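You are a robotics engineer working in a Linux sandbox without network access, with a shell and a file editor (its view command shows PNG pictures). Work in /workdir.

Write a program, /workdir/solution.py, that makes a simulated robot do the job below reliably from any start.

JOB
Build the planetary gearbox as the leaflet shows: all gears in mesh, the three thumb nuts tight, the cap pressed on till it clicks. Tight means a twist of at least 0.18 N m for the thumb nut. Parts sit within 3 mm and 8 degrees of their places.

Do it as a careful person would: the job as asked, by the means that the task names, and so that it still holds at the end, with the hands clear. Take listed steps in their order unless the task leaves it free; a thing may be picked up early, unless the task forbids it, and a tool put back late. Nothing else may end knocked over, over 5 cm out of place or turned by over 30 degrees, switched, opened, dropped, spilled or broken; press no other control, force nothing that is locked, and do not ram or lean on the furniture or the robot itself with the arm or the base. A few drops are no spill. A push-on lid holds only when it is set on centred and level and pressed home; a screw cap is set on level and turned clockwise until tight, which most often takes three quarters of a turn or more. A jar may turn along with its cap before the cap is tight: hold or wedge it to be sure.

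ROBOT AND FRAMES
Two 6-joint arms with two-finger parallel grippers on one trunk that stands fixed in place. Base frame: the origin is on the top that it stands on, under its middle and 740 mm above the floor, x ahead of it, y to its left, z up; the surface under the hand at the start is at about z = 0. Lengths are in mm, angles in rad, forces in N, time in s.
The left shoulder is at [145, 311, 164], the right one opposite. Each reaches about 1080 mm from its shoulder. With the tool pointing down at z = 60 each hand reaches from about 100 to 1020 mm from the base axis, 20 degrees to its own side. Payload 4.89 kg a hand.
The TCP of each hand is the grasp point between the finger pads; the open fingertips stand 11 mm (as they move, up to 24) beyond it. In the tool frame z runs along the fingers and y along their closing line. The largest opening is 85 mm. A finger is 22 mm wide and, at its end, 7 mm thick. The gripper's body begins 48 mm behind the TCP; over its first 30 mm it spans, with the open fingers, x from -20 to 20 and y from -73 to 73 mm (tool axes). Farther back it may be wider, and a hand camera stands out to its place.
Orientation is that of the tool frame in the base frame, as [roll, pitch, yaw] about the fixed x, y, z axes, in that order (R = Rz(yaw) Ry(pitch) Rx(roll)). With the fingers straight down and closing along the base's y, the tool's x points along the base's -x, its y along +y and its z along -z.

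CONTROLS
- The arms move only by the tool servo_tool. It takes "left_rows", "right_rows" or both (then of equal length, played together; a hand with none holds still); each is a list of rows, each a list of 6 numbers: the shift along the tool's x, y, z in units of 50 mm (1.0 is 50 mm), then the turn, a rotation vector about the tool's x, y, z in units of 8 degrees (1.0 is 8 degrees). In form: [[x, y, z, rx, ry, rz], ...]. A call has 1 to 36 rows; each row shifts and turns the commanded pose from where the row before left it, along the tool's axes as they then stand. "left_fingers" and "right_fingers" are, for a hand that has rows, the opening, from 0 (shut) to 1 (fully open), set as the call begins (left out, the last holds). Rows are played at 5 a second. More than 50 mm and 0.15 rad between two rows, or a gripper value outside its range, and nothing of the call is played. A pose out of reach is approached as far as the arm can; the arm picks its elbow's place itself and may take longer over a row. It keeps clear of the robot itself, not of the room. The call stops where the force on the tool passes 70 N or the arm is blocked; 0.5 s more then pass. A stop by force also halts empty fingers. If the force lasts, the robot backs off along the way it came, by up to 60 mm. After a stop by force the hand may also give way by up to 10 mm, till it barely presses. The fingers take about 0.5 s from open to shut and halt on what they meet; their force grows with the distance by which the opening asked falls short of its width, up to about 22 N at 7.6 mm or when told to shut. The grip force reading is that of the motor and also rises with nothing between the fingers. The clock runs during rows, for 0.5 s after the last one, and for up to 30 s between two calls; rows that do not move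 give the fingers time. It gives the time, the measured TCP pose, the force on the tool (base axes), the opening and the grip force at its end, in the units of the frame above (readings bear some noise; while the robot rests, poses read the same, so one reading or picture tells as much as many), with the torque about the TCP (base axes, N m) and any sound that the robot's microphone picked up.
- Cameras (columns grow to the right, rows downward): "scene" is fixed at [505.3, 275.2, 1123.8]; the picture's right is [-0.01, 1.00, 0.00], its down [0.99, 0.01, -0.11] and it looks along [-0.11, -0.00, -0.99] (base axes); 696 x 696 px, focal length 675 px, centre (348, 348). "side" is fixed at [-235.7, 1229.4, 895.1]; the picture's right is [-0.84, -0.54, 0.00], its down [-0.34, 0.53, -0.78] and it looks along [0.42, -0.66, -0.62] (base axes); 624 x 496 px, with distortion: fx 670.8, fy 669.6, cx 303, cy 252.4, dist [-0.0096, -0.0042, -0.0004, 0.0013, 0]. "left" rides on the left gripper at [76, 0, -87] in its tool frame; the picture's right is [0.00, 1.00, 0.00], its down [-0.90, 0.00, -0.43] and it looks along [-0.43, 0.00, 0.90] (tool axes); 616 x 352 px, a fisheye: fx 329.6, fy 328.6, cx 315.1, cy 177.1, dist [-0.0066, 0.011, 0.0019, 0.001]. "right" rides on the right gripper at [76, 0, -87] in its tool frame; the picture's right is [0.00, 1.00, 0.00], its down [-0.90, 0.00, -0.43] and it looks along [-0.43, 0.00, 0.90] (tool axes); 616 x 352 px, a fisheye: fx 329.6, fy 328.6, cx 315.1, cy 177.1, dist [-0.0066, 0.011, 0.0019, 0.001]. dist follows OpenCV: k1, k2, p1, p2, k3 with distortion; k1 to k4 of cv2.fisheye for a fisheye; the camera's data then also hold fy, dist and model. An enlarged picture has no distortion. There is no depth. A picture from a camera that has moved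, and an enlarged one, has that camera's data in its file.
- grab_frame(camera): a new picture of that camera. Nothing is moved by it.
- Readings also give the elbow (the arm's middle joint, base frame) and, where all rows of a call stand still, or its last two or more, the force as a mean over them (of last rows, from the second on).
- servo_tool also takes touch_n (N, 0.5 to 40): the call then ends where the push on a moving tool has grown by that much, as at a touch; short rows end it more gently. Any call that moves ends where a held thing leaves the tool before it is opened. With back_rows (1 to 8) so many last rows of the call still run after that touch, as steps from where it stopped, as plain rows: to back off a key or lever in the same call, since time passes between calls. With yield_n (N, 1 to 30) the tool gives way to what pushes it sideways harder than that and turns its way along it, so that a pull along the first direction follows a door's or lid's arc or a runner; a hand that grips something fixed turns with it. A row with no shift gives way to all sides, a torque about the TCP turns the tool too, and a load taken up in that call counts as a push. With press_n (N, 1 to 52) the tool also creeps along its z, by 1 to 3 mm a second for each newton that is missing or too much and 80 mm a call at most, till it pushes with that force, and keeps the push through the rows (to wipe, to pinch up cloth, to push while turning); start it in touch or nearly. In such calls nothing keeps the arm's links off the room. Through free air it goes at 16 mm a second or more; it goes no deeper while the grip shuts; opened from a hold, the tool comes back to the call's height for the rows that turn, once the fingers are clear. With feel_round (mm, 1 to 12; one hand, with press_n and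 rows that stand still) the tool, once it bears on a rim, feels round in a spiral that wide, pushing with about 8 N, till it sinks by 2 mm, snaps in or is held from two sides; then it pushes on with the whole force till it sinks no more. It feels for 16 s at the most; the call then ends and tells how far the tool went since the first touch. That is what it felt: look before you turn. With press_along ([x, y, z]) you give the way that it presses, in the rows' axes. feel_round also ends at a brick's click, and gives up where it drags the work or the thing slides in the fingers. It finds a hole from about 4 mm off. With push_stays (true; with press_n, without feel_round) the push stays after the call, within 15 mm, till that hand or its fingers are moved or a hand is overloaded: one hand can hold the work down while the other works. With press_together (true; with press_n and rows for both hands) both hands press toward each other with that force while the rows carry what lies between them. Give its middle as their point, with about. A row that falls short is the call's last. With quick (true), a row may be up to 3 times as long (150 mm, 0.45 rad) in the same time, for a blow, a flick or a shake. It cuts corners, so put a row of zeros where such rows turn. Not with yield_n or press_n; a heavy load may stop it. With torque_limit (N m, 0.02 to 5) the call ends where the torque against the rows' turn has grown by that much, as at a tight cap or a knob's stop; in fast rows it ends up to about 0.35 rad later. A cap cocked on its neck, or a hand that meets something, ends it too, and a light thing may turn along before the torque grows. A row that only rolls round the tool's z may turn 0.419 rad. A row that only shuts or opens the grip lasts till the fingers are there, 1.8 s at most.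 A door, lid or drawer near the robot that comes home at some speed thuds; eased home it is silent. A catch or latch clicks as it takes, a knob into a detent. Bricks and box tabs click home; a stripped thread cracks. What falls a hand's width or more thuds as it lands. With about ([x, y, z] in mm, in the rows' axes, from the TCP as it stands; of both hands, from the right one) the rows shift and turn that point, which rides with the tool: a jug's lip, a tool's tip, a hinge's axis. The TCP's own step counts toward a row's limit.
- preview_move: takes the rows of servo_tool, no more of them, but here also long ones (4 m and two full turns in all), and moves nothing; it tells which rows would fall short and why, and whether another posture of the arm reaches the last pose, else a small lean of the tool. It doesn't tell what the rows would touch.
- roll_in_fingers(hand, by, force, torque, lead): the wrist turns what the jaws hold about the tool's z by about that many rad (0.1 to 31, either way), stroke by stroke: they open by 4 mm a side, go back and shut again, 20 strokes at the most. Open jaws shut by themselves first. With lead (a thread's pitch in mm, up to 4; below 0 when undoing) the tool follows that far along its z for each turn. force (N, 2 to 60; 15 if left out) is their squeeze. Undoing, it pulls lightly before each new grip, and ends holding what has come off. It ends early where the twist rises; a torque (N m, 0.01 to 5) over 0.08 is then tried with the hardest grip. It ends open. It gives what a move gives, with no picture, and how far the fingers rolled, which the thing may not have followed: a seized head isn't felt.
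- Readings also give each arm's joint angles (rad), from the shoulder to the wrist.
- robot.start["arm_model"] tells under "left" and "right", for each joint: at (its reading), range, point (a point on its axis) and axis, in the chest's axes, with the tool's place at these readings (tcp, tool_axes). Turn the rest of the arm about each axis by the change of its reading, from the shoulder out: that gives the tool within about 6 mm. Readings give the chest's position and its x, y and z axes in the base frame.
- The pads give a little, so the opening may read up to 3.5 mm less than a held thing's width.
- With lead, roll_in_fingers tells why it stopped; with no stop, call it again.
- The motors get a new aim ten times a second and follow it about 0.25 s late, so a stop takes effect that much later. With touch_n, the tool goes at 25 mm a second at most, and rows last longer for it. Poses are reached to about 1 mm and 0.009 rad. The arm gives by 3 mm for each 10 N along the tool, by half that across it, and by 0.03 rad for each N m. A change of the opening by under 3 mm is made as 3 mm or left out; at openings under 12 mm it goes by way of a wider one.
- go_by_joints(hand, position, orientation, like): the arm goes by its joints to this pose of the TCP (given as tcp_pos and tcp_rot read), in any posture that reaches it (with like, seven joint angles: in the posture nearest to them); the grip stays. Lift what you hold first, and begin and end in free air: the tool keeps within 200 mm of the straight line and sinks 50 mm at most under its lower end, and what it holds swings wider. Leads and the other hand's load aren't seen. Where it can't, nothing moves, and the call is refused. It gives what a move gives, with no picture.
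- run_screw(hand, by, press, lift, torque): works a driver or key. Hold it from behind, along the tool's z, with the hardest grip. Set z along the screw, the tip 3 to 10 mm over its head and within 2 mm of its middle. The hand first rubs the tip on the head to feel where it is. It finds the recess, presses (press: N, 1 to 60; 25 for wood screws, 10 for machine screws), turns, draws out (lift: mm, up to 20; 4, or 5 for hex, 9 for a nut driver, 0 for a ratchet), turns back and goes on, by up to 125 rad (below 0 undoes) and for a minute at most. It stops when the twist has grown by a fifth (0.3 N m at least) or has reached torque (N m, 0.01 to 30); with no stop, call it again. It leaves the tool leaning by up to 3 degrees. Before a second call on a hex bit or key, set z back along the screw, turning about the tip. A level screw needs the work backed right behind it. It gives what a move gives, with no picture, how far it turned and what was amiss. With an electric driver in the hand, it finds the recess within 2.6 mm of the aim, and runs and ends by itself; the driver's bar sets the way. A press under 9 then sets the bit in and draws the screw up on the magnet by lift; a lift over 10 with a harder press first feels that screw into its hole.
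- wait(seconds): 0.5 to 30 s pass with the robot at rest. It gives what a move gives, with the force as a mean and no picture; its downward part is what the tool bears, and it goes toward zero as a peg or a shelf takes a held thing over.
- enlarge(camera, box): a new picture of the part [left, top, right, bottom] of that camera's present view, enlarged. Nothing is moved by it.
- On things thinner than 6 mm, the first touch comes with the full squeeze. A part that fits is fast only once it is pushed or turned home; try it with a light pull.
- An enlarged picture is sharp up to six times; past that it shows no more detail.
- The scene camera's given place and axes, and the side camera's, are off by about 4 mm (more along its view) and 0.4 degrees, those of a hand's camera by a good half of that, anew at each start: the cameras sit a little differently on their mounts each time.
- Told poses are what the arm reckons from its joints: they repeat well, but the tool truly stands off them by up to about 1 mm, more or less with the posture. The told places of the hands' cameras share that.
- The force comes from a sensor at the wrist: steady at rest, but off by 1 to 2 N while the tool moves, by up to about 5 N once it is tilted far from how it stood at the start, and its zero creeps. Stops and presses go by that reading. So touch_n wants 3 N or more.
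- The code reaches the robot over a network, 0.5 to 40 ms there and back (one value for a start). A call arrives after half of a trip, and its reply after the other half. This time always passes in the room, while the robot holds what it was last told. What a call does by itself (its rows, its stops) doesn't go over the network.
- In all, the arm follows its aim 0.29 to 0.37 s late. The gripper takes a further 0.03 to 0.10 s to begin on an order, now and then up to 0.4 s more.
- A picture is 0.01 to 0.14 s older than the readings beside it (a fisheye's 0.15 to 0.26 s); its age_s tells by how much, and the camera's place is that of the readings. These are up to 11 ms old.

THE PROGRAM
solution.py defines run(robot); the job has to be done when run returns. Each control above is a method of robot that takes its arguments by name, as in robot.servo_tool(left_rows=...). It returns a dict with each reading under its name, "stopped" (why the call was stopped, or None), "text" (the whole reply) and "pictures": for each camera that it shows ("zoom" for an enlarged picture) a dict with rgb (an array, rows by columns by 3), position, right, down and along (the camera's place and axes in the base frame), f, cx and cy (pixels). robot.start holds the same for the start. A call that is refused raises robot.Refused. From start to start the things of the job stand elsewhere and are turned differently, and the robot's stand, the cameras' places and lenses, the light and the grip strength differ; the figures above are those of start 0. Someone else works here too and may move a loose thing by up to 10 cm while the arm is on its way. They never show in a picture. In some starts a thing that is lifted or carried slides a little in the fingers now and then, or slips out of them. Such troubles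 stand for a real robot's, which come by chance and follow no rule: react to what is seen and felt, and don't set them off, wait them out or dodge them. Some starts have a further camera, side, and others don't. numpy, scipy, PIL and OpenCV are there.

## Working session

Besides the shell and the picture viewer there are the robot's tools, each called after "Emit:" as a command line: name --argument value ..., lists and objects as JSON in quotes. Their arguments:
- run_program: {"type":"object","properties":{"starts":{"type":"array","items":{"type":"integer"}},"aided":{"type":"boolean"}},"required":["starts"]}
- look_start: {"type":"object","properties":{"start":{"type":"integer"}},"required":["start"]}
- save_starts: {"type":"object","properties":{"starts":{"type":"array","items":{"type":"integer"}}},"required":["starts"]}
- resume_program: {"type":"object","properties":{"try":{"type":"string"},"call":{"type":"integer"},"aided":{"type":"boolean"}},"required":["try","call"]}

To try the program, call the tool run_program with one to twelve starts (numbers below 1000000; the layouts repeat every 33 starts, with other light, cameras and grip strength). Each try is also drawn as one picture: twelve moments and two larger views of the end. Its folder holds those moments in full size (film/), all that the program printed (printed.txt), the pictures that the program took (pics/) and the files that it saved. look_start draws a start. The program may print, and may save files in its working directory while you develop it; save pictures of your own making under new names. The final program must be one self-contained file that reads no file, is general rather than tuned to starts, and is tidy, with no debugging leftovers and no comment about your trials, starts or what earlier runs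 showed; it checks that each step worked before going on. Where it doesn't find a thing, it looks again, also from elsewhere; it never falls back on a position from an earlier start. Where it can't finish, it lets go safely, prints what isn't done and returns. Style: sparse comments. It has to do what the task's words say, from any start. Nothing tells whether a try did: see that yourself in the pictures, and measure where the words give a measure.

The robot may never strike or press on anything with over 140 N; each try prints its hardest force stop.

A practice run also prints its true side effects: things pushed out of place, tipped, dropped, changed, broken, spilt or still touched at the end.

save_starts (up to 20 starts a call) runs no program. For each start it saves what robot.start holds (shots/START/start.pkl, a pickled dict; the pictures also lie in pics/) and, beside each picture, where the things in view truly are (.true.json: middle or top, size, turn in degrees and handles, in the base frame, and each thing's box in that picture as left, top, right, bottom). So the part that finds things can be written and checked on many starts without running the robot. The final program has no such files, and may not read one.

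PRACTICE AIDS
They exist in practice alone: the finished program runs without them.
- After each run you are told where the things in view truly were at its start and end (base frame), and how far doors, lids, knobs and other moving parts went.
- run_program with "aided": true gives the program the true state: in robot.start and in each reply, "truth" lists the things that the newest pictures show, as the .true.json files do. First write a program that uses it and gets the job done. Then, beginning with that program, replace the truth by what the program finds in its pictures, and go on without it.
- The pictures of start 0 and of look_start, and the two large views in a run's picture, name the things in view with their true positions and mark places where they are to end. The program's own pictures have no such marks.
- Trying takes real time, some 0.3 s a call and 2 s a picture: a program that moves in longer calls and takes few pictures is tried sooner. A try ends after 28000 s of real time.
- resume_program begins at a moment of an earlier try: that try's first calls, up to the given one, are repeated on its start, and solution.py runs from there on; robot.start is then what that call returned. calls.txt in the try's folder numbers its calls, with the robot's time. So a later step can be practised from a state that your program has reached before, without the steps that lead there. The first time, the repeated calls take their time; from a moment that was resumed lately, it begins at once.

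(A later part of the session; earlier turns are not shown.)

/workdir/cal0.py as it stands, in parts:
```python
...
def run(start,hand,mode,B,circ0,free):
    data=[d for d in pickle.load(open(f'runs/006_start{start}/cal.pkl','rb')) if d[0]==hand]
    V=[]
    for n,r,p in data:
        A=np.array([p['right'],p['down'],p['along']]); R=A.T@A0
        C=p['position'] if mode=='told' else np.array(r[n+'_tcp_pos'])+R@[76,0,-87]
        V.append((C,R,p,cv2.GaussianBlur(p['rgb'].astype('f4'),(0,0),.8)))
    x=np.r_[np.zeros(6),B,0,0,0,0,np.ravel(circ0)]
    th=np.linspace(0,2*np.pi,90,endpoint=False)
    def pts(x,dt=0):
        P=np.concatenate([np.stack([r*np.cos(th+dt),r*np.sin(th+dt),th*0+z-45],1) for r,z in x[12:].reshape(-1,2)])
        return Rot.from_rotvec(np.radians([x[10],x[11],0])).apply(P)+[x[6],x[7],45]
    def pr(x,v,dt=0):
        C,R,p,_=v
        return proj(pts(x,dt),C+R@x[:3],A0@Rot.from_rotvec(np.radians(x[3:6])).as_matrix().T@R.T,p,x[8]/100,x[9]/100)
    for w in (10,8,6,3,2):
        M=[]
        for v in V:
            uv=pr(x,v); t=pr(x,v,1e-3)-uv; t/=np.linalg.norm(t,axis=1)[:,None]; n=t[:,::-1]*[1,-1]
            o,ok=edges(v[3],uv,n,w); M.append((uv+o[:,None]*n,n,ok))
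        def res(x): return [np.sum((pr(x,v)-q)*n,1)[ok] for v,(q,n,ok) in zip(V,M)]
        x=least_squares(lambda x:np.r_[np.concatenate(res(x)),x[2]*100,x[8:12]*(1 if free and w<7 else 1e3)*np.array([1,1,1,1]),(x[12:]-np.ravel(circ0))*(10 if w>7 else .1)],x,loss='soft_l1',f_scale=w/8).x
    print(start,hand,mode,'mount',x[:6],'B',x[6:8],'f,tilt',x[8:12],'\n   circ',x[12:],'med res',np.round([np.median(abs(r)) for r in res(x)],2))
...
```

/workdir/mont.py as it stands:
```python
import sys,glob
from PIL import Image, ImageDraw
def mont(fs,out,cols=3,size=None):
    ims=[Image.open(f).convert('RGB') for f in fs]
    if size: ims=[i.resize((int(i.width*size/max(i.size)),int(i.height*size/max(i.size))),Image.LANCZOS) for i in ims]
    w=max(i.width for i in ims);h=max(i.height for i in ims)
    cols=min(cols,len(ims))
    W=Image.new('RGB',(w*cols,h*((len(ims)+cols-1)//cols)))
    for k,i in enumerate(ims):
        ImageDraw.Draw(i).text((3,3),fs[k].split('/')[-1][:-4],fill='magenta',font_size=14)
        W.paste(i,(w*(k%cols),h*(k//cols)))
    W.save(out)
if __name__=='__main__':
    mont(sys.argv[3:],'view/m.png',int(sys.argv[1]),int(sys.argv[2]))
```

View /workdir/view/m.png

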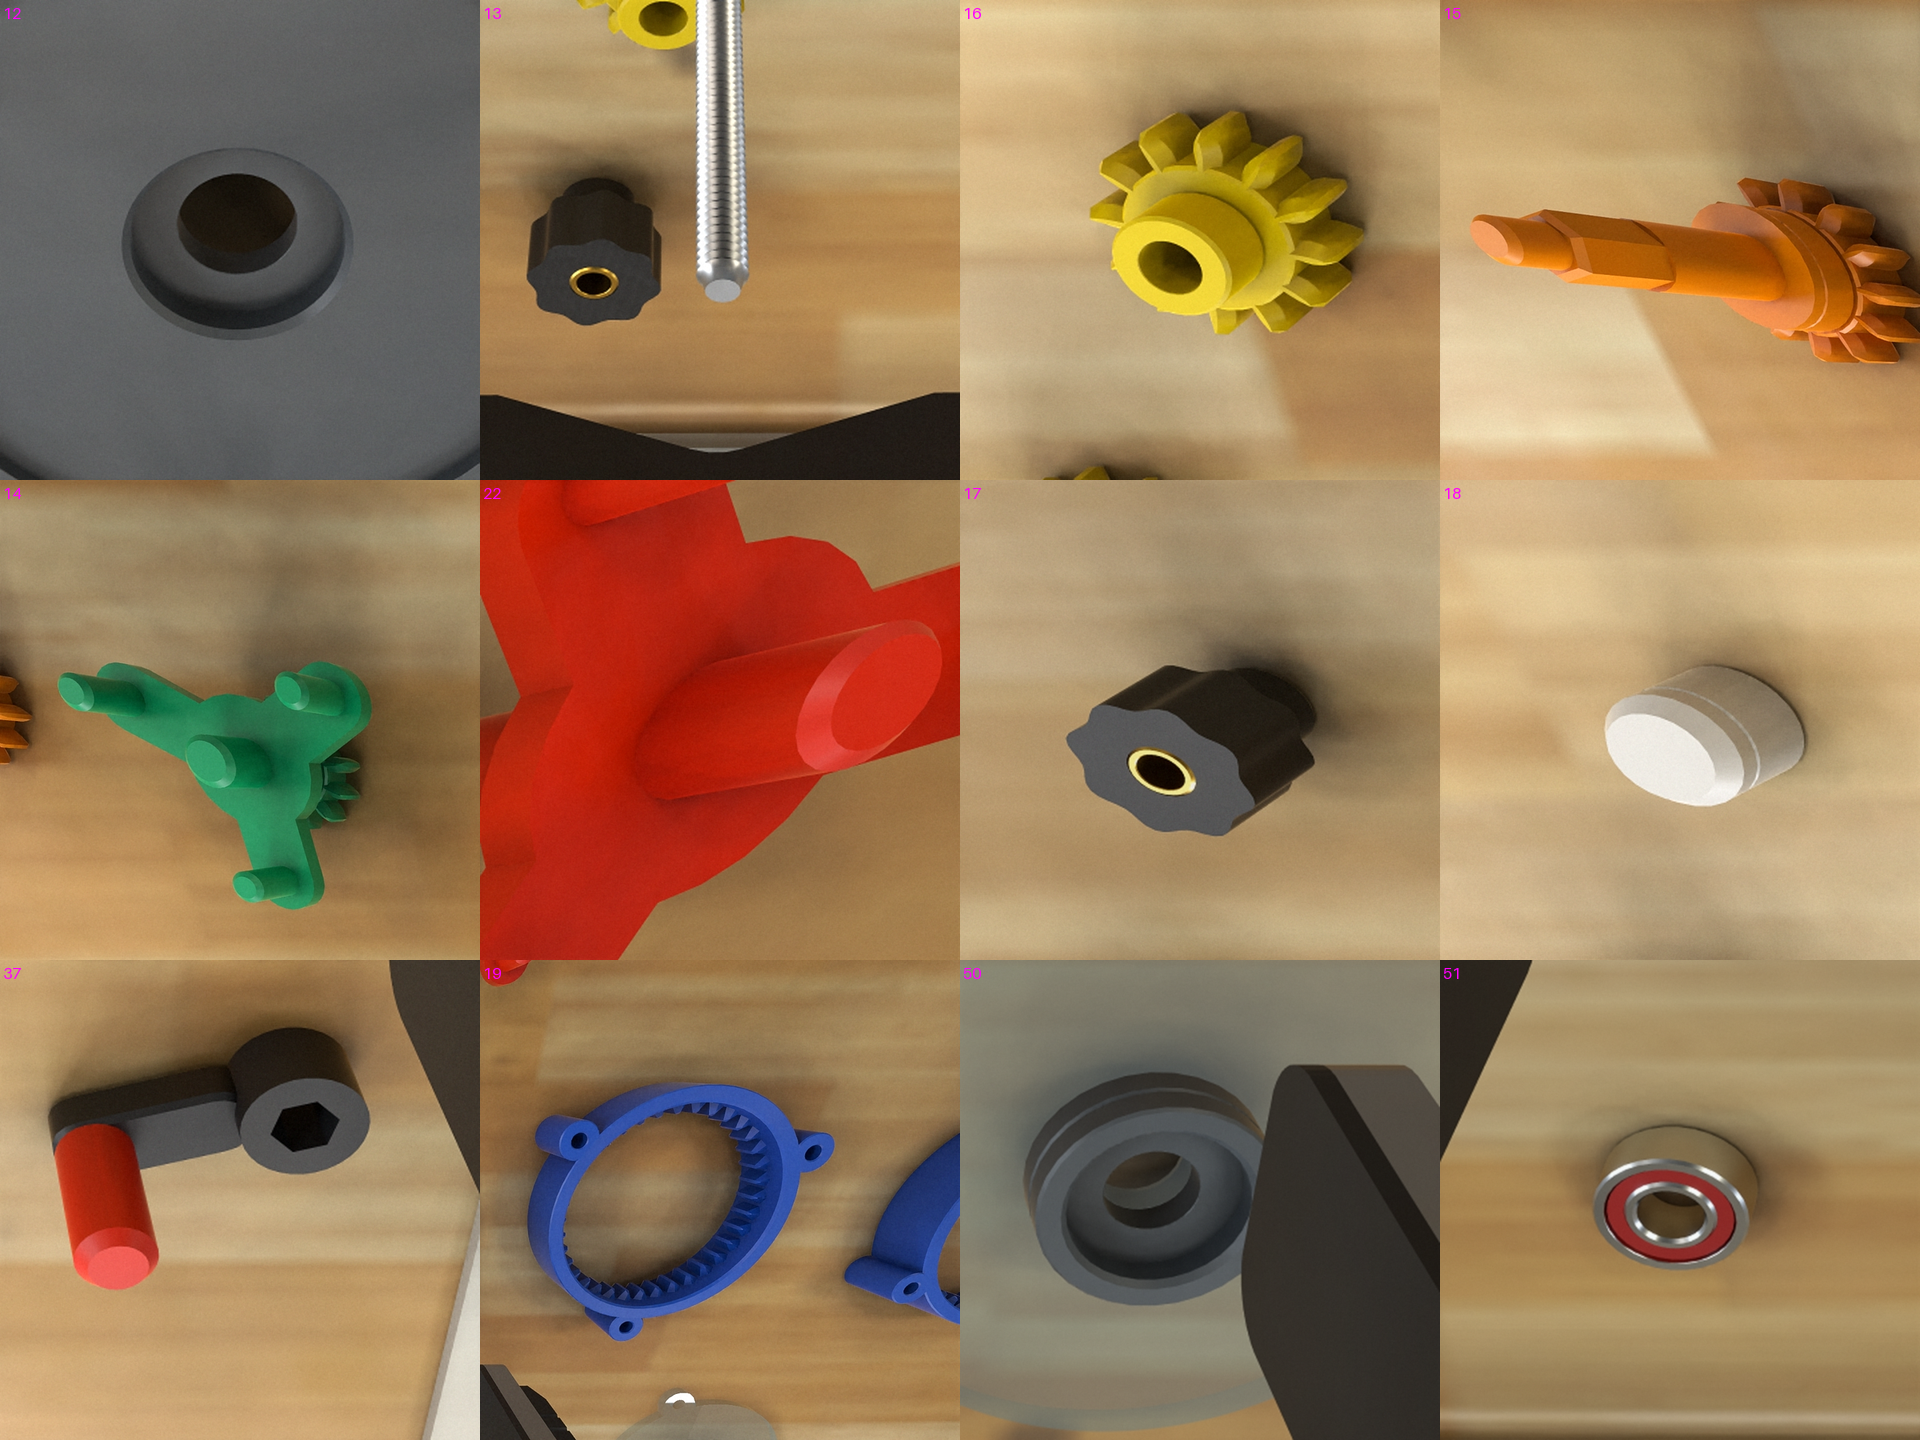

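```bash
cd /workdir; mkdir -p src; cat > src/a_geo.py <<'EOF'
"""Builds the two-stage planetary gearbox. Lengths are in mm, angles in rad."""
import functools
import itertools

import cv2
import numpy as np
from scipy.optimize import least_squares
from scipy.spatial.transform import Rotation

cv2.setNumThreads(1)
DEG = np.pi / 180
UP = np.array([0.0, 0.0, 1.0])


# ---------------------------------------------------------------- frames

def unit(v):
    v = np.asarray(v, float)
    return v / (np.linalg.norm(v, axis=-1, keepdims=True) + 1e-12)


def wrap(angle, period=2 * np.pi):
    return (angle + period / 2) % period - period / 2


def polar(r, angle, z=0.0):
    return np.stack(np.broadcast_arrays(r * np.cos(angle), r * np.sin(angle), z), -1).astype(float)


def turn(rotvec):
    return cv2.Rodrigues(np.asarray(rotvec, float))[0]


def rotvec(R):
    return Rotation.from_matrix(R[:3, :3]).as_rotvec()


def frame(p=(0, 0, 0), R=np.eye(3)):
    T = np.eye(4)
    T[:3, :3], T[:3, 3] = R, p
    return T


def upright(p=(0, 0, 0), yaw=0.0):
    return frame(p, turn(UP * yaw))


def downward(p=(0, 0, 0), yaw=0.0):
    """Tool pose with the fingers straight down and the hand camera on the side of yaw."""
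    return frame(p, turn(UP * yaw) @ np.diag([1.0, -1.0, -1.0]))


def inverse(T):
    return frame(-T[:3, :3].T @ T[:3, 3], T[:3, :3].T)


def apply(T, P):
    return np.asarray(P, float) @ T[:3, :3].T + T[:3, 3]


def shifted(T, by):
    return frame(T[:3, 3] + by, T[:3, :3])


def at_height(T, z):
    return shifted(T, UP * (z - T[2, 3]))


def turned_about(T, point, vec):
    R = turn(vec)
    return frame(point + R @ (T[:3, 3] - point), R @ T[:3, :3])


def yaw_of(T):
    return np.arctan2(T[1, 0], T[0, 0])


def tilt_of(T):
    return np.arccos(np.clip(T[2, 2], -1, 1))


def heading(v):
    return np.arctan2(v[1], v[0])


def flat_gap(a, b):
    return float(np.hypot(a[0] - b[0], a[1] - b[1]))

EOF
cat > src/b_shape.py <<'EOF'

# ---------------------------------------------------------------- shapes of the parts

class Shape:
    """Edges of a part, with height maps of its top and underside to tell which edges are hidden."""
    CELL = 0.2

    def __init__(self, radius, height, fold, spacing):
        self.radius, self.height, self.fold, self.spacing = radius, height, fold, spacing
        self.half = int(radius / self.CELL) + 4
        n = 2 * self.half + 1
        self.top, self.under = np.full((n, n), -99, 'f4'), np.full((n, n), 999, 'f4')
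        self.points, self.tangents, self.walls = np.zeros((0, 3)), np.zeros((0, 3)), []

    def grid(self):
        axis = (np.arange(2 * self.half + 1, dtype='f4') - self.half) * self.CELL
        return np.meshgrid(axis, axis, indexing='ij', sparse=True)

    def solid(self, inside, low, high):
        self.top = np.where(inside, np.maximum(self.top, high), self.top).astype('f4')
        self.under = np.where(inside, np.minimum(self.under, low), self.under).astype('f4')

    def edge(self, points, tangents):
        self.points = np.vstack([self.points, points])
        self.tangents = np.vstack([self.tangents, np.broadcast_to(tangents, np.shape(points))])

    def between(self, a, b):
        a, b = np.asarray(a, float), np.asarray(b, float)
        n = max(1, round(np.linalg.norm(b - a) / self.spacing))
        return a + (np.arange(n)[:, None] + 0.5) / n * (b - a)

    def line(self, a, b):
        self.edge(self.between(a, b), unit(np.subtract(b, a)))

    def circle(self, r, z, at=(0, 0, 0)):
        n = 6 * max(2, round(r / self.spacing))
        angles = np.arange(n) * 2 * np.pi / n
        self.edge(polar(r, angles, z) + at, polar(1, angles + np.pi / 2))

    def lathe(self, profile, at=(0, 0, 0)):
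        """Body of revolution; the profile (r, z) runs from the outer foot up and inward."""
        x, y = self.grid()
        r = np.hypot(x - at[0], y - at[1])
        radii, heights = np.array(profile, float)[::-1].T
        self.solid((r >= radii[0]) & (r <= radii[-1]), heights.min(),
                   np.interp(r, radii + 1e-6 * np.arange(len(radii)), heights))
        for radius, z in profile:
            if radius > 0:
                self.circle(radius, z, at)
        for (r0, z0), (r1, z1) in zip(profile, profile[1:]):
            if r0 == r1 and z1 > z0:
                self.walls.append((np.asarray(at, float), r0, z0, z1))

    def prism(self, corners, low, high):
        corners = np.asarray(corners)[:, :2]
        mask = np.zeros(self.top.shape, 'u1')
        cv2.fillPoly(mask, [np.round((corners[:, ::-1] / self.CELL + self.half) * 16).astype('i4')], 1, shift=4)
        self.solid(mask > 0, low, high)
        for z in (low, high):
            for a, b in zip(corners, np.roll(corners, -1, 0)):
                self.line([*a, z], [*b, z])

    def teeth(self, count, phase, flank, low, high, roof):
        """Teeth with roof-shaped ends; the flank lists (radius, half width) from the inside out."""
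        x, y = self.grid()
        r, off = np.hypot(x, y), wrap(np.arctan2(y, x) - phase, 2 * np.pi / count)
        along, across = r * np.cos(off), abs(r * np.sin(off))
        radii, widths = np.array(flank).T
        width = np.interp(along, radii, widths, left=-1, right=-1)
        drop = roof * across / np.maximum(width, 0.1)
        self.solid(across <= width, low + drop, high - drop)
        for k in range(count):
            T = upright(yaw=phase + k * 2 * np.pi / count)
            self.line(*apply(T, [(radii[0], 0, high), (radii[-1], 0, high)]))
            for side, z in itertools.product((-1, 1), (low + roof, high - roof)):
                for (r0, w0), (r1, w1) in zip(flank, flank[1:]):
                    self.line(*apply(T, [(r0, side * w0, z), (r1, side * w1, z)]))

    def inside(self, P, slack=0.0):
        i, j = (np.clip(np.rint(P[..., k] / self.CELL).astype(int) + self.half, 0, 2 * self.half) for k in (0, 1))
        return (P[..., 2] < self.top[i, j] - slack) & (P[..., 2] > self.under[i, j] + slack)

    def finish(self):
        side = np.cross(self.tangents, UP) * 0.45
        real = ~(self.inside(self.points + side, -0.05) & self.inside(self.points - side, -0.05))
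        self.points, self.tangents = self.points[real], self.tangents[real]
        return self

    def hides(self, P, eye):
        rays = unit(eye - P).astype('f4')
        reach = min(2.2 * self.radius + self.height,
                    (self.height - min(P[:, 2].min(), 0)) / max(abs(rays[:, 2]).min(), 0.05))
        steps = np.concatenate([np.arange(0.8, 6, 0.6), np.arange(6, reach + 6, 1.5)]).astype('f4')
        return self.inside(P[:, None].astype('f4') + rays[:, None] * steps[:, None], 0.15).any(1)

    def edges(self, eye):
        """Points and tangents of the edges that are seen from eye, in the part's own frame."""
        points, tangents = [self.points], [self.tangents]
        for at, r, low, high in self.walls:
            gap = flat_gap(eye, at)
            if gap > r + 0.15 * abs(eye[2]):
                for side in (-1, 1):
                    foot = at + polar(r, heading(eye - at) + side * np.arccos(r / gap))
                    points.append(self.between(foot + UP * low, foot + UP * high))
                    tangents.append(np.broadcast_to(UP, points[-1].shape))
        points, tangents = np.vstack(points), np.vstack(tangents)
        side = unit(np.cross(tangents, eye - points)) * 0.3
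        seen = ~(self.hides(points + side, eye) & self.hides(points - side, eye))
        return points[seen], tangents[seen]

EOF
cat > src/d_view.py <<'EOF'

# ---------------------------------------------------------------- pictures and pose fitting

OPPONENT = np.array([[0.45, 0.45, 0.45], [0.9, -0.9, 0.0], [0.5, 0.5, -1.0]], 'f4')


class View:
    """A pinhole picture with its camera's place and axes (rows: right, down, along)."""

    def __init__(self, picture, eye=None, axes=None, zoom=1.0):
        self.rgb = np.ascontiguousarray(picture['rgb'])
        self.eye = np.asarray(picture['position'] if eye is None else eye, float)
        self.axes = unit([picture[k] for k in ('right', 'down', 'along')]) if axes is None else axes
        self.f = picture['f'] * zoom
        self.middle = np.array([picture['cx'], picture['cy']], float)
        self.screens = []

    @functools.cached_property
    def smooth(self):
        return cv2.GaussianBlur(cv2.transform(self.rgb.astype('f4'), OPPONENT), (0, 0), 0.9)

    def project(self, P):
        d = (np.asarray(P, float) - self.eye) @ self.axes.T
        return self.middle + self.f * d[..., :2] / np.maximum(d[..., 2:], 1.0)

    def on_plane(self, uv, z):
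        d = (np.asarray(uv, float) - self.middle) / self.f @ self.axes[:2] + self.axes[2]
        return self.eye + d * (z - self.eye[2]) / d[..., 2:]

    def scale(self, P):
        return self.f / max((P - self.eye) @ self.axes[2], 1.0)

    def covers(self, P, border=4):
        uv = self.project(P)
        return ((uv > border) & (uv < np.array(self.rgb.shape[1::-1]) - border)).all(-1)

    def shows(self, P):
        seen = self.covers(P)
        for screen in self.screens:
            seen &= ~screen(P, self.eye)
        return seen

    def edges(self, shape, T):
        P, along = shape.edges(apply(inverse(T), self.eye))
        seen = self.shows(apply(T, P))
        return P[seen], along[seen]

    def trace(self, T, P, along):
        uv = self.project(apply(T, P))
        return uv, unit(self.project(apply(T, P + 0.05 * along)) - uv)[:, ::-1] * [1, -1]

    def snap(self, uv, normal, reach):
        """Offset along each normal to the likeliest edge in the picture, and that edge's contrast."""
        steps = np.arange(-np.ceil(reach) - 1.5, np.ceil(reach) + 1.6, 0.5)
        line = uv[:, None] + steps[:, None] * normal[:, None]
        beside = (normal[:, ::-1] * [1, -1])[:, None]
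        colour = sum(sample(self.smooth, line + k * beside) for k in (-1.5, 0, 1.5)) / 3
        slope = np.linalg.norm(colour[:, 2:] - colour[:, :-2], axis=2)
        a, b, c, steps = slope[:, :-2], slope[:, 1:-1], slope[:, 2:], steps[2:-2]
        merit = np.where((b > a) & (b >= c), np.sqrt(b) * np.exp(-0.7 * (steps / reach) ** 2), 0)
        pick = np.arange(len(uv)), merit.argmax(1)
        a, b, c = a[pick], b[pick], c[pick]
        offset = steps[pick[1]] + np.clip(0.25 * (a - c) / (a - 2 * b + c - 1e-6), -0.5, 0.5)
        return offset, np.where(merit[pick] > 0, b, 0)


def sample(image, uv):
    uv = (uv - 0.5).astype('f4')
    return cv2.remap(image, uv[..., 0], uv[..., 1], cv2.INTER_LINEAR, borderMode=cv2.BORDER_REPLICATE)

EOF
cat > mod0.py <<'EOF'
exec(open('src/a_geo.py').read()+open('src/b_shape.py').read()+open('src/d_view.py').read())
import pickle,sys
from PIL import Image, ImageDraw
np.set_printoptions(precision=2,suppress=True,linewidth=200)
A0=unit([[0,1,0],[-.9027,0,-.4302],[-.4302,0,.9027]])
D=pickle.load(open('runs/007_start1/cal.pkl','rb'))
def mk(d,m):
    n,r,p=d[:3]
    A=np.array([p['right'],p['down'],p['along']]); R=A.T@A0
    return View(p,np.array(r[n+'_tcp_pos'])+R@(np.array([76,0,-87])+m[:3]),A0@turn(m[3:6]*DEG).T@R.T,1+m[6]/100)
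def calib(hand):
    ds=[d for d in D if d[0]==hand and d[3]=='base']
    s=Shape(60,45,0,3); s.circle(55,45);s.circle(48,45);s.circle(7.9,37.6)
    x=np.r_[np.zeros(7),319.6,90.6,0]; ims=[mk(d,x).smooth for d in ds]
    for w in (12,8,5,3,2):
        M=[]
        for d,im in zip(ds,ims):
            v=mk(d,x); v.smooth=im; uv,n=v.trace(upright(x[7:]),s.points,s.tangents); o,c=v.snap(uv,n,w); M.append((uv+o[:,None]*n,n,c/(c+4)))
        def res(x): return [np.sum((mk(d,x).project(s.points+x[7:])-q)*n,1)*c for d,(q,n,c) in zip(ds,M)]
        x=least_squares(lambda x:np.r_[np.concatenate(res(x)),x[:3]*.1,x[6]*30],x,loss='soft_l1',f_scale=w/8).x
    print(hand,x,np.round([np.median(abs(r)) for r in res(x)],2)); return x
if __name__=='__main__':
    C={h:calib(h) for h in ('right','left')}; pickle.dump(C,open('mount7.pkl','wb'))
EOF
python3 mod0.py
```

```text
right [  1.44  -0.77  -1.01  -0.33  -0.35   0.14   0.   319.56  90.3    0.97] [0.29 0.18 0.12 0.17 0.27 0.21 0.19]
left [ -2.25   1.57   2.89   0.24   0.01   0.28  -0.   319.62  91.     0.83] [0.2  0.17 0.21 0.2  0.15 0.28 0.12]
```

```bash
cd /workdir; cat > mod1.py <<'EOF'
from mod0 import *
C=pickle.load(open('mount7.pkl','rb'))
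def views(*names): return [mk(d,C[d[0]]) for d in D if d[3] in names]
def side(v,c,R,z0,z1,res):
    az=heading(v.eye-c)+np.pi/2
    r,z=np.meshgrid(np.arange(-R,R,res),np.arange(z1,z0,-res))
    im=Image.fromarray(sample(v.rgb,v.project(c+polar(r,az,z))))
    d=ImageDraw.Draw(im)
    for k in range(int(z0),int(z1)):
        y=(z1-k)/res; d.line([0,y,10 if k%5 else 25,y],fill='blue'); d.point([R/res,y],fill='blue')
        if k%5==0: d.text((27,y-6),str(k),fill='blue'); d.line([R/res-3,y,R/res+3,y],fill='blue')
    return im
def top(v,c,R,z,res,yaw=0):
    x,y=np.meshgrid(np.arange(-R,R,res),np.arange(R,-R,-res))
    im=Image.fromarray(sample(v.rgb,v.project(apply(upright(c,yaw*DEG),np.stack([x,y,x*0+z],-1)))))
    d=ImageDraw.Draw(im)
    for k in range(-int(R),int(R)):
        u=(k+R)/res; l=1 if k%5 else 4; d.line([u,R/res-l,u,R/res+l],fill='cyan'); d.line([R/res-l,u,R/res+l,u],fill='cyan')
    return im
if __name__=='__main__':
    ims=[]
    for name,c,R,z,yaw in [('planet',(306,-99,0),20,8,-163),('sun',(159,-150,0),20,8,-136),('mc',(173,-52,0),40,24,-150),('crank',(592,-141,0),32,12,-73),('ring',(255,263,0),80,24,-93),('lid',(429,353,0),80,3,-7)]:
        c=np.array(c,float); V=views(name); v=max(V,key=lambda v:unit(v.eye-c)[2])
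        ims.append(top(v,c,R,z,2*R/520,yaw))
    W=Image.new('RGB',(520*3,520*2))
    for k,im in enumerate(ims): W.paste(im,(520*(k%3),520*(k//3)))
    W.save('view/m.png')
EOF
python3 mod1.py
```

```text
(no output)
```

View /workdir/view/m.png

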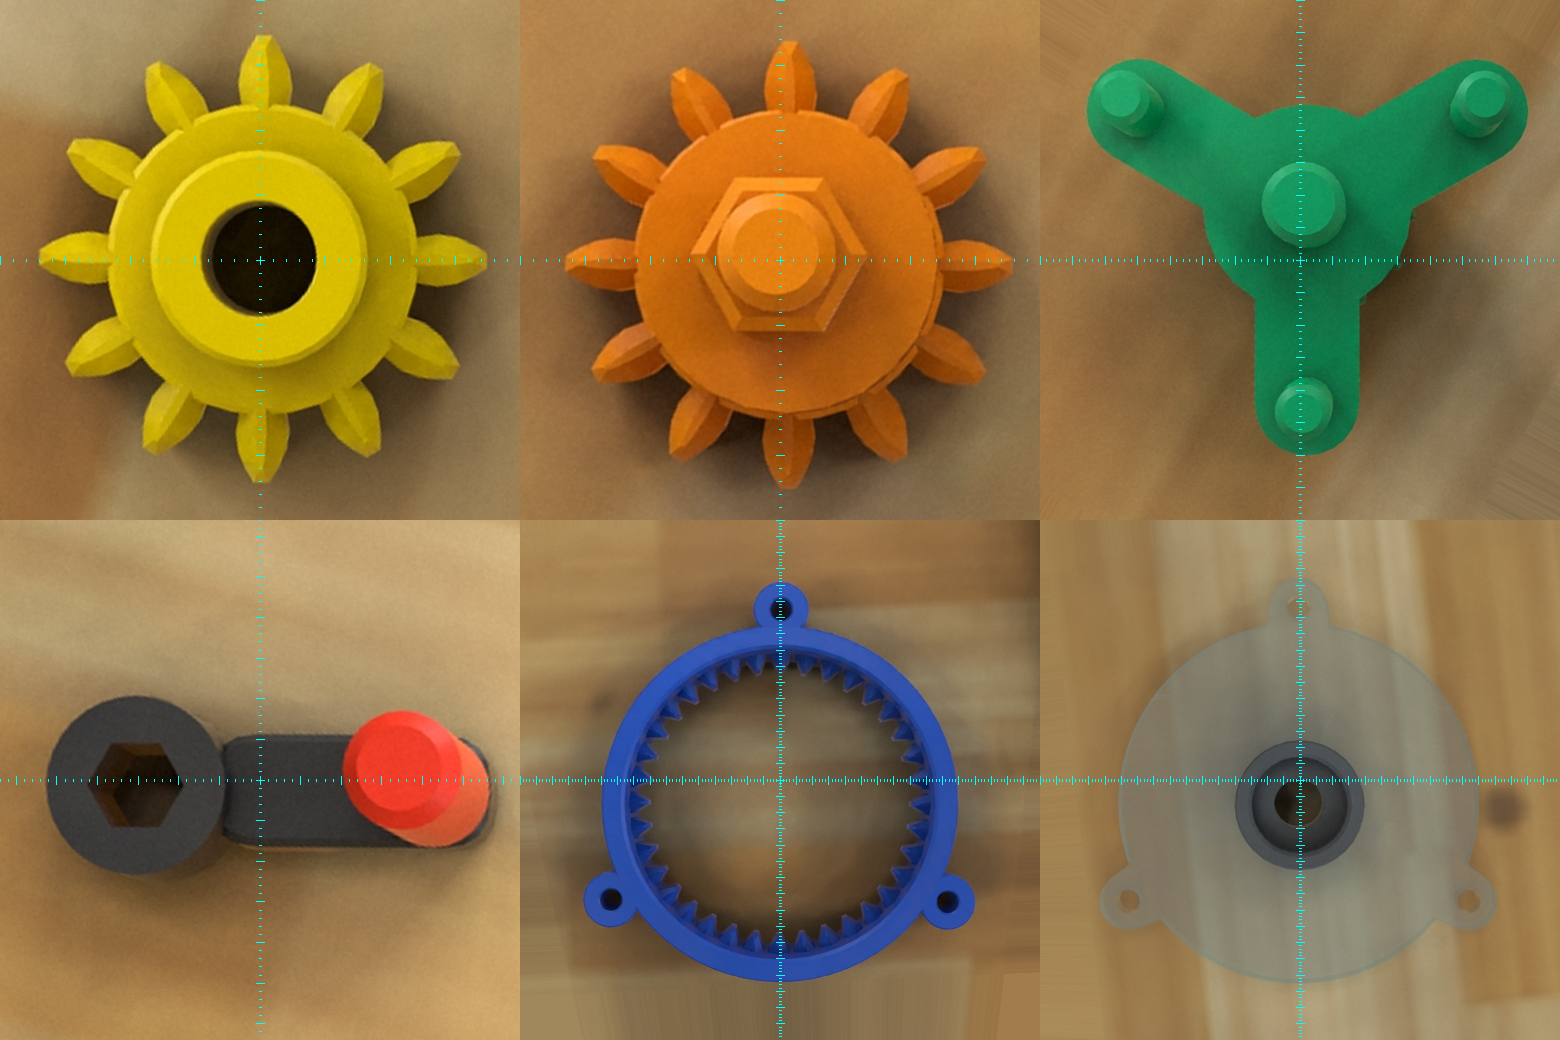

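```bash
cd /workdir
cat > mod2.py <<'EOF'
from mod1 import *
EARS=np.radians([90,210,330]);PINS=np.radians([30,150,270])
def gear(s,p,z=0):
    s.teeth(12,0,[(11.8,p['w0']),(14,p['w1']),(15.5,p['w2']),(p['rt'],p['w3'])],z+p['tl'],z+p['th'],p['roof'])
G=dict(w0=1.7,w1=1.95,w2=1.5,w3=.55,rt=17.1,tl=0,th=10,roof=2)
def planet(p):
    s=Shape(18,18,12,1.5); gear(s,p)
    s.lathe([(p['r0'],0),(p['r0'],p['z0']),(p['r1'],p['z0']),(p['r1'],p['z1']),(p['r2'],p['z2']),(p['r3'],p['z2'])]); return s
def sun(p):
    s=Shape(18,56,6,1.5); gear(s,p)
    s.lathe([(p['r0'],0),(p['r0'],p['z0']),(p['r1'],p['z0']),(p['r1'],p['z1']),(0,p['z1'])])
    s.prism(polar(p['rh'],np.arange(6)*60*DEG),p['z1'],p['z2'])
    s.lathe([(p['r2'],p['z2']),(p['r2'],p['z3']),(p['r3'],p['z4']),(0,p['z4'])]); return s
def carrier(p):
    s=Shape(39,47,3,2)
    s.lathe([(p['rd'],p['z0']),(p['rd'],p['z1']),(0,p['z1'])])
    s.lathe([(p['rs'],p['z1']),(p['rs'],p['zs']),(p['rs2'],p['zs2']),(0,p['zs2'])])
    for a in PINS:
        at=polar(p['R'],a); w=p['w']
        s.prism(apply(upright(yaw=a),[(5,-w,0),(30,-w,0),(30,w,0),(5,w,0)]),p['z0'],p['z1'])
        s.lathe([(w,p['z0']),(w,p['z1']),(p['rp'],p['z1']),(p['rp'],p['zp']),(p['rp2'],p['zp2']),(0,p['zp2'])],at)
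    if 'tl' in p: gear(s,{**G,**p}); s.lathe([(11.7,0),(11.7,p['z0']),(0,p['z0'])])
    return s
def crank(p):
    s=Shape(45,32,1,1.5)
    s.lathe([(p['r'],0),(p['r'],p['h']),(0,p['h'])])
    w=p['w']; s.prism([(9,-w),(p['L'],-w),(p['L'],w),(9,w)],0,p['ha'])
    s.lathe([(p['rk'],p['ha']),(p['rk'],p['zk']),(p['rk2'],p['zk2']),(0,p['zk2'])],(p['xk'],0,0))
    s.finish(); c=polar(p['rh'],np.arange(7)*60*DEG,p['h'])
    for a,b in zip(c,c[1:]): s.line(a,b)
    s.finish=lambda:s; return s
def nut(p):
    s=Shape(14,22,7,1.2); a=np.arange(56)*2*np.pi/56
    s.prism(polar(p['r']+p['a']*np.cos(7*a)+p['b']*np.cos(14*a),a),p['z0'],p['z1'])
    s.lathe([(p['rn'],0),(p['rn'],p['z0']),(0,p['z0'])])
    s.finish(); s.circle(p['rb'],p['z1']); s.circle(p['rh'],p['zh'])
    s.finish=lambda:s; return s
def cap(p):
    s=Shape(11,14,0,1.2); s.lathe([(p['r'],0),(p['r'],p['z0']),(p['r1'],p['z1']),(0,p['z1'])]); return s
def holder(p):
    s=Shape(21,36,0,2); s.lathe([(p['r'],0),(p['r'],p['z0']),(p['r1'],p['z0']),(p['r2'],p['z1'])]); return s
def bearing(p):
    s=Shape(15,8,0,1.5); s.lathe([(p['r'],.3),(p['r'],p['z0']),(p['r3'],p['z0'])]); s.finish()
    s.circle(p['r1'],p['z1']);s.circle(p['r2'],p['z1']); s.finish=lambda:s; return s
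def ring(p):
    s=Shape(70,24,3,3); s.lathe([(p['r'],0),(p['r'],p['h']),(p['ri'],p['h'])])
    for a in EARS: s.lathe([(p['re'],0),(p['re'],p['h']),(p['rh'],p['h'])],polar(p['R'],a))
    s.teeth(36,0,[(p['rt'],p['w0']),(48,p['w1'])],p['tl'],p['th'],p['roof']); return s
def lid(p):
    s=Shape(70,15,3,2.5); s.lathe([(p['r'],0),(p['r'],p['h']),(p['rb'],p['h']),(p['rb'],p['z']),(p['rc'],p['z']),(p['rp'],p['zc']),(p['rp'],p['zp']),(p['r0'],p['zp'])])
    for a in EARS: s.lathe([(p['re'],0),(p['re'],p['h']),(p['rh'],p['h'])],polar(p['R'],a))
    return s
def base(p):
    s=Shape(70,110,3,2.5); s.lathe([(p['r'],p['zl']),(p['r'],p['h']),(p['ri'],p['h']),(p['ri'],p['z']),(p['rc'],p['z']),(p['rp'],p['zc']),(p['rp'],p['zp']),(p['r0'],p['zp'])])
    for a in EARS: s.lathe([(p['re'],10),(p['re'],p['h']),(p['rs'],p['h']),(p['rs'],p['zs']),(p['rs2'],p['zs2']),(0,p['zs2'])],polar(p['R'],a))
    return s
sc=pickle.load(open('shots/1/start.pkl','rb'))['pictures']['scene']
CA=dict(rd=16,z0=20,z1=24,rs=6,zs=38.5,rs2=4.7,zs2=40,R=30,w=8,rp=4,zp=36.5,rp2=2.8,zp2=38)
S={'planet':(planet,dict(G,r0=11.7,z0=10,r1=8,z1=17.5,r2=7.5,z2=18,r3=4.2),(306.2,-99,-163),['planet']),
'sun':(sun,dict(G,r0=11.2,z0=17,r1=6,z1=36,rh=5.7,z2=46,r2=3.7,z3=55,r3=2.7,z4=56),(158.3,-150,-136),['sun']),
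'mc':(carrier,dict(CA,tl=0,th=10),(175.6,-58.6,-150),['mc']),
'oc':(carrier,{k:v+7*(k[0]=='z') for k,v in CA.items()},(121,173.8,-164),['oc']),
'crank':(crank,dict(r=11,h=12,w=7,L=43,ha=6,rk=6.5,zk=30.5,rk2=5,zk2=32,xk=36,rh=6),(586.9,-126.6,-73),['crank']),
'nut':(nut,dict(r=11.7,a=.9,b=.15,z0=7,z1=20,rn=7,rb=4.3,rh=3,zh=20),None,['nut']),
'cap':(cap,dict(r=9,z0=8.5,r1=7,z1=10),None,['cap']),
'holder':(holder,dict(r=19,z0=32,r1=7.5,r2=6.5,z1=31),None,['holder']),
'bearing':(bearing,dict(r=14,z0=7.7,r3=6,r1=12.2,r2=8.2,z1=8),(519,172,0),['bearing']),
'ring':(ring,dict(r=55,h=24,ri=48,re=8.3,rh=3.4,R=60,rt=42.8,w0=.7,w1=2.8,tl=4,th=18,roof=3),(248.2,263.4,-93),['ring']),
'lid':(lid,dict(r=55,h=3,rb=19,z=15,rc=15.3,rp=14.2,zc=14,zp=9.5,r0=7.5,re=8.5,rh=3.4,R=60),(427.6,346.1,-7),['lid','boss']),
'base':(base,dict(r=55,zl=36,h=46,ri=48,z=44,rc=15.3,rp=14.2,zc=43,zp=38.6,r0=8,re=8.5,rs=3,zs=108,rs2=2,zs2=109,R=60),(319.6,90.6,-89),['base','pocket','post'])}
def tri(name,fn,z):
    P=[]
    v=max(views(name),key=lambda v:unit(v.eye-v.on_plane(np.array([308,308.]),0))[2])
    m=fn(v.rgb.astype(float)).astype('u1'); m=cv2.morphologyEx(m,cv2.MORPH_OPEN,np.ones((7,7)))
    n,l,st,c=cv2.connectedComponentsWithStats(m); i=1+st[1:,4].argmax(); return v.on_plane(c[i]+.5,z)[:2]
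def fit(name):
    fn,p0,pose,names=S[name]; V=views(*names); keys=list(p0)
    if pose is None:
        pose=(*tri(name,lambda c:c[...,2]>c[...,0]*.75,{'nut':15,'cap':5,'holder':16}[name]),0)
    x=np.r_[pose,[p0[k] for k in keys]].astype(float); x0=x.copy()
    T=lambda x:upright((x[0],x[1],0),x[2]*DEG)
    if name=='nut':
        s=fn(p0).finish(); sc=[]
        for y in range(0,52,2):
            x[2]=y; sc.append(sum(np.sqrt(v.snap(*v.trace(T(x),*v.edges(s,T(x))),4)[1]).mean() for v in V))
        x[2]=2*np.argmax(sc)
    from scipy.spatial import cKDTree
    for it,w in enumerate((1.5,1,1,.7,.5,.35,.25)):
        s=fn(dict(zip(keys,x[3:]))).finish()
        ds=[fn(dict(zip(keys,x[3:]+.01*e))).finish() for e in np.eye(len(keys))]
        for d in ds: d.hides=lambda P,e:np.zeros(len(P),bool)
        J=[];r=[];Wt=[]
        for v in V:
            P,t=v.edges(s,T(x))
            if len(P)==0: continue
            uv,n=v.trace(T(x),P,t); sc=v.scale(T(x)[:3,3]); reach=max(2,w*sc); o,c=v.snap(uv,n,reach)
            cols=[np.sum((v.project(apply(T(x+.01*e),P))-uv)*n,1)*100 for e in np.eye(len(x))[:3]]
            for d in ds:
                Q=d.edges(apply(inverse(T(x)),v.eye))[0]; dd,i=cKDTree(Q).query(P)
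                cols.append(np.sum((v.project(apply(T(x),Q[i]))-uv)*n,1)*100*(dd<.03))
            J.append(np.array(cols).T/sc); r.append(o/sc); Wt.append(c*c/(c*c+9)/(1+(o/reach*2)**2))
        J,r,Wt=np.vstack(J),np.concatenate(r),np.concatenate(Wt)
        lam=np.r_[1e-3,1e-3,1e-3,np.full(len(keys),.3 if it else 100)]
        x+=np.linalg.solve(J.T@(J*Wt[:,None])+np.diag(lam+.3),J.T@(Wt*r)-lam*(x-x0)*.2)
    print(name,x[:3],' '.join(f'{k}={v:.2f}' for k,v in zip(keys,x[3:])),'rms %.3f'%np.sqrt((Wt*r*r).sum()/Wt.sum()))
    ims=[]
    for v in V:
        im=Image.fromarray(v.rgb); d=ImageDraw.Draw(im)
        for u in v.project(apply(T(x),v.edges(s,T(x))[0])): d.rectangle([u[0]-1,u[1]-1,u[0]+.5,u[1]+.5],fill='cyan')
        ims.append(im)
    for i,im in enumerate(ims): im.save(f'view/f_{name}{i}.png')
for n in sys.argv[1:] or S: fit(n)
EOF
time python3 mod2.py; python3 mont.py 4 450 view/f_{planet1,sun0,mc0,oc1,crank0,nut1,cap1,bearing0,ring0,lid0,holder0,base0}.png
```

```text
planet [ 306.03  -99.2  -163.4 ] w0=1.88 w1=2.02 w2=1.67 w3=0.82 rt=17.25 tl=-0.67 th=10.40 roof=2.43 r0=11.89 z0=9.45 r1=7.98 z1=17.49 r2=7.68 z2=17.99 r3=4.26 rms 0.123
sun [ 158.28 -150.25 -136.39] w0=1.90 w1=2.06 w2=1.63 w3=0.77 rt=17.22 tl=-0.58 th=9.90 roof=2.05 r0=11.03 z0=17.62 r1=5.81 z1=35.82 rh=5.73 z2=46.26 r2=3.63 z3=54.60 r3=2.61 z4=55.58 rms 0.109
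mc [ 176.1   -59.36 -150.08] rd=16.00 z0=18.49 z1=23.51 rs=6.00 zs=37.15 rs2=4.62 zs2=38.76 R=30.00 w=8.04 rp=4.01 zp=38.26 rp2=2.82 zp2=39.64 tl=-0.82 th=9.57 rms 0.100
oc [ 121.33  174.53 -164.26] rd=16.07 z0=27.14 z1=30.28 rs=5.99 zs=45.62 rs2=4.58 zs2=46.65 R=29.93 w=8.10 rp=4.04 zp=43.78 rp2=3.20 zp2=43.85 rms 0.131
crank [ 586.72 -126.58  -73.27] r=10.99 h=11.76 w=6.85 L=42.63 ha=6.78 rk=7.00 zk=29.66 rk2=5.00 zk2=31.71 xk=35.99 rh=5.95 rms 0.121
nut [ 357.17 -215.82   40.63] r=11.77 a=0.55 b=0.01 z0=7.05 z1=19.17 rn=6.66 rb=4.40 rh=3.07 zh=19.33 rms 0.118
cap [ 300.01 -186.96   -0.  ] r=9.07 z0=8.72 r1=6.94 z1=11.64 rms 0.123
holder [375.66 -50.84  -0.  ] r=19.51 z0=31.34 r1=7.76 r2=6.98 z1=30.29 rms 0.125
bearing [518.71 171.33   0.  ] r=13.79 z0=7.64 r3=6.27 r1=11.65 r2=8.11 z1=7.85 rms 0.136
ring [247.9  263.25 -93.36] r=55.00 h=22.98 ri=48.22 re=8.36 rh=3.30 R=60.16 rt=42.82 w0=0.65 w1=3.20 tl=3.03 th=17.20 roof=2.97 rms 0.342
lid [428.23 345.73  -6.98] r=54.92 h=4.70 rb=18.97 z=14.13 rc=14.59 rp=14.24 zc=13.50 zp=9.60 r0=7.37 re=8.82 rh=3.41 R=59.84 rms 0.203
base [319.64  90.6  -89.1 ] r=54.95 zl=35.39 h=45.78 ri=48.09 z=43.43 rc=15.13 rp=14.56 zc=41.39 zp=38.37 r0=7.93 re=8.88 rs=2.85 zs=107.13 rs2=2.04 zs2=108.29 R=60.10 rms 0.280
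real	0m34.637s
user	0m34.916s
sys	0m0.548s
```

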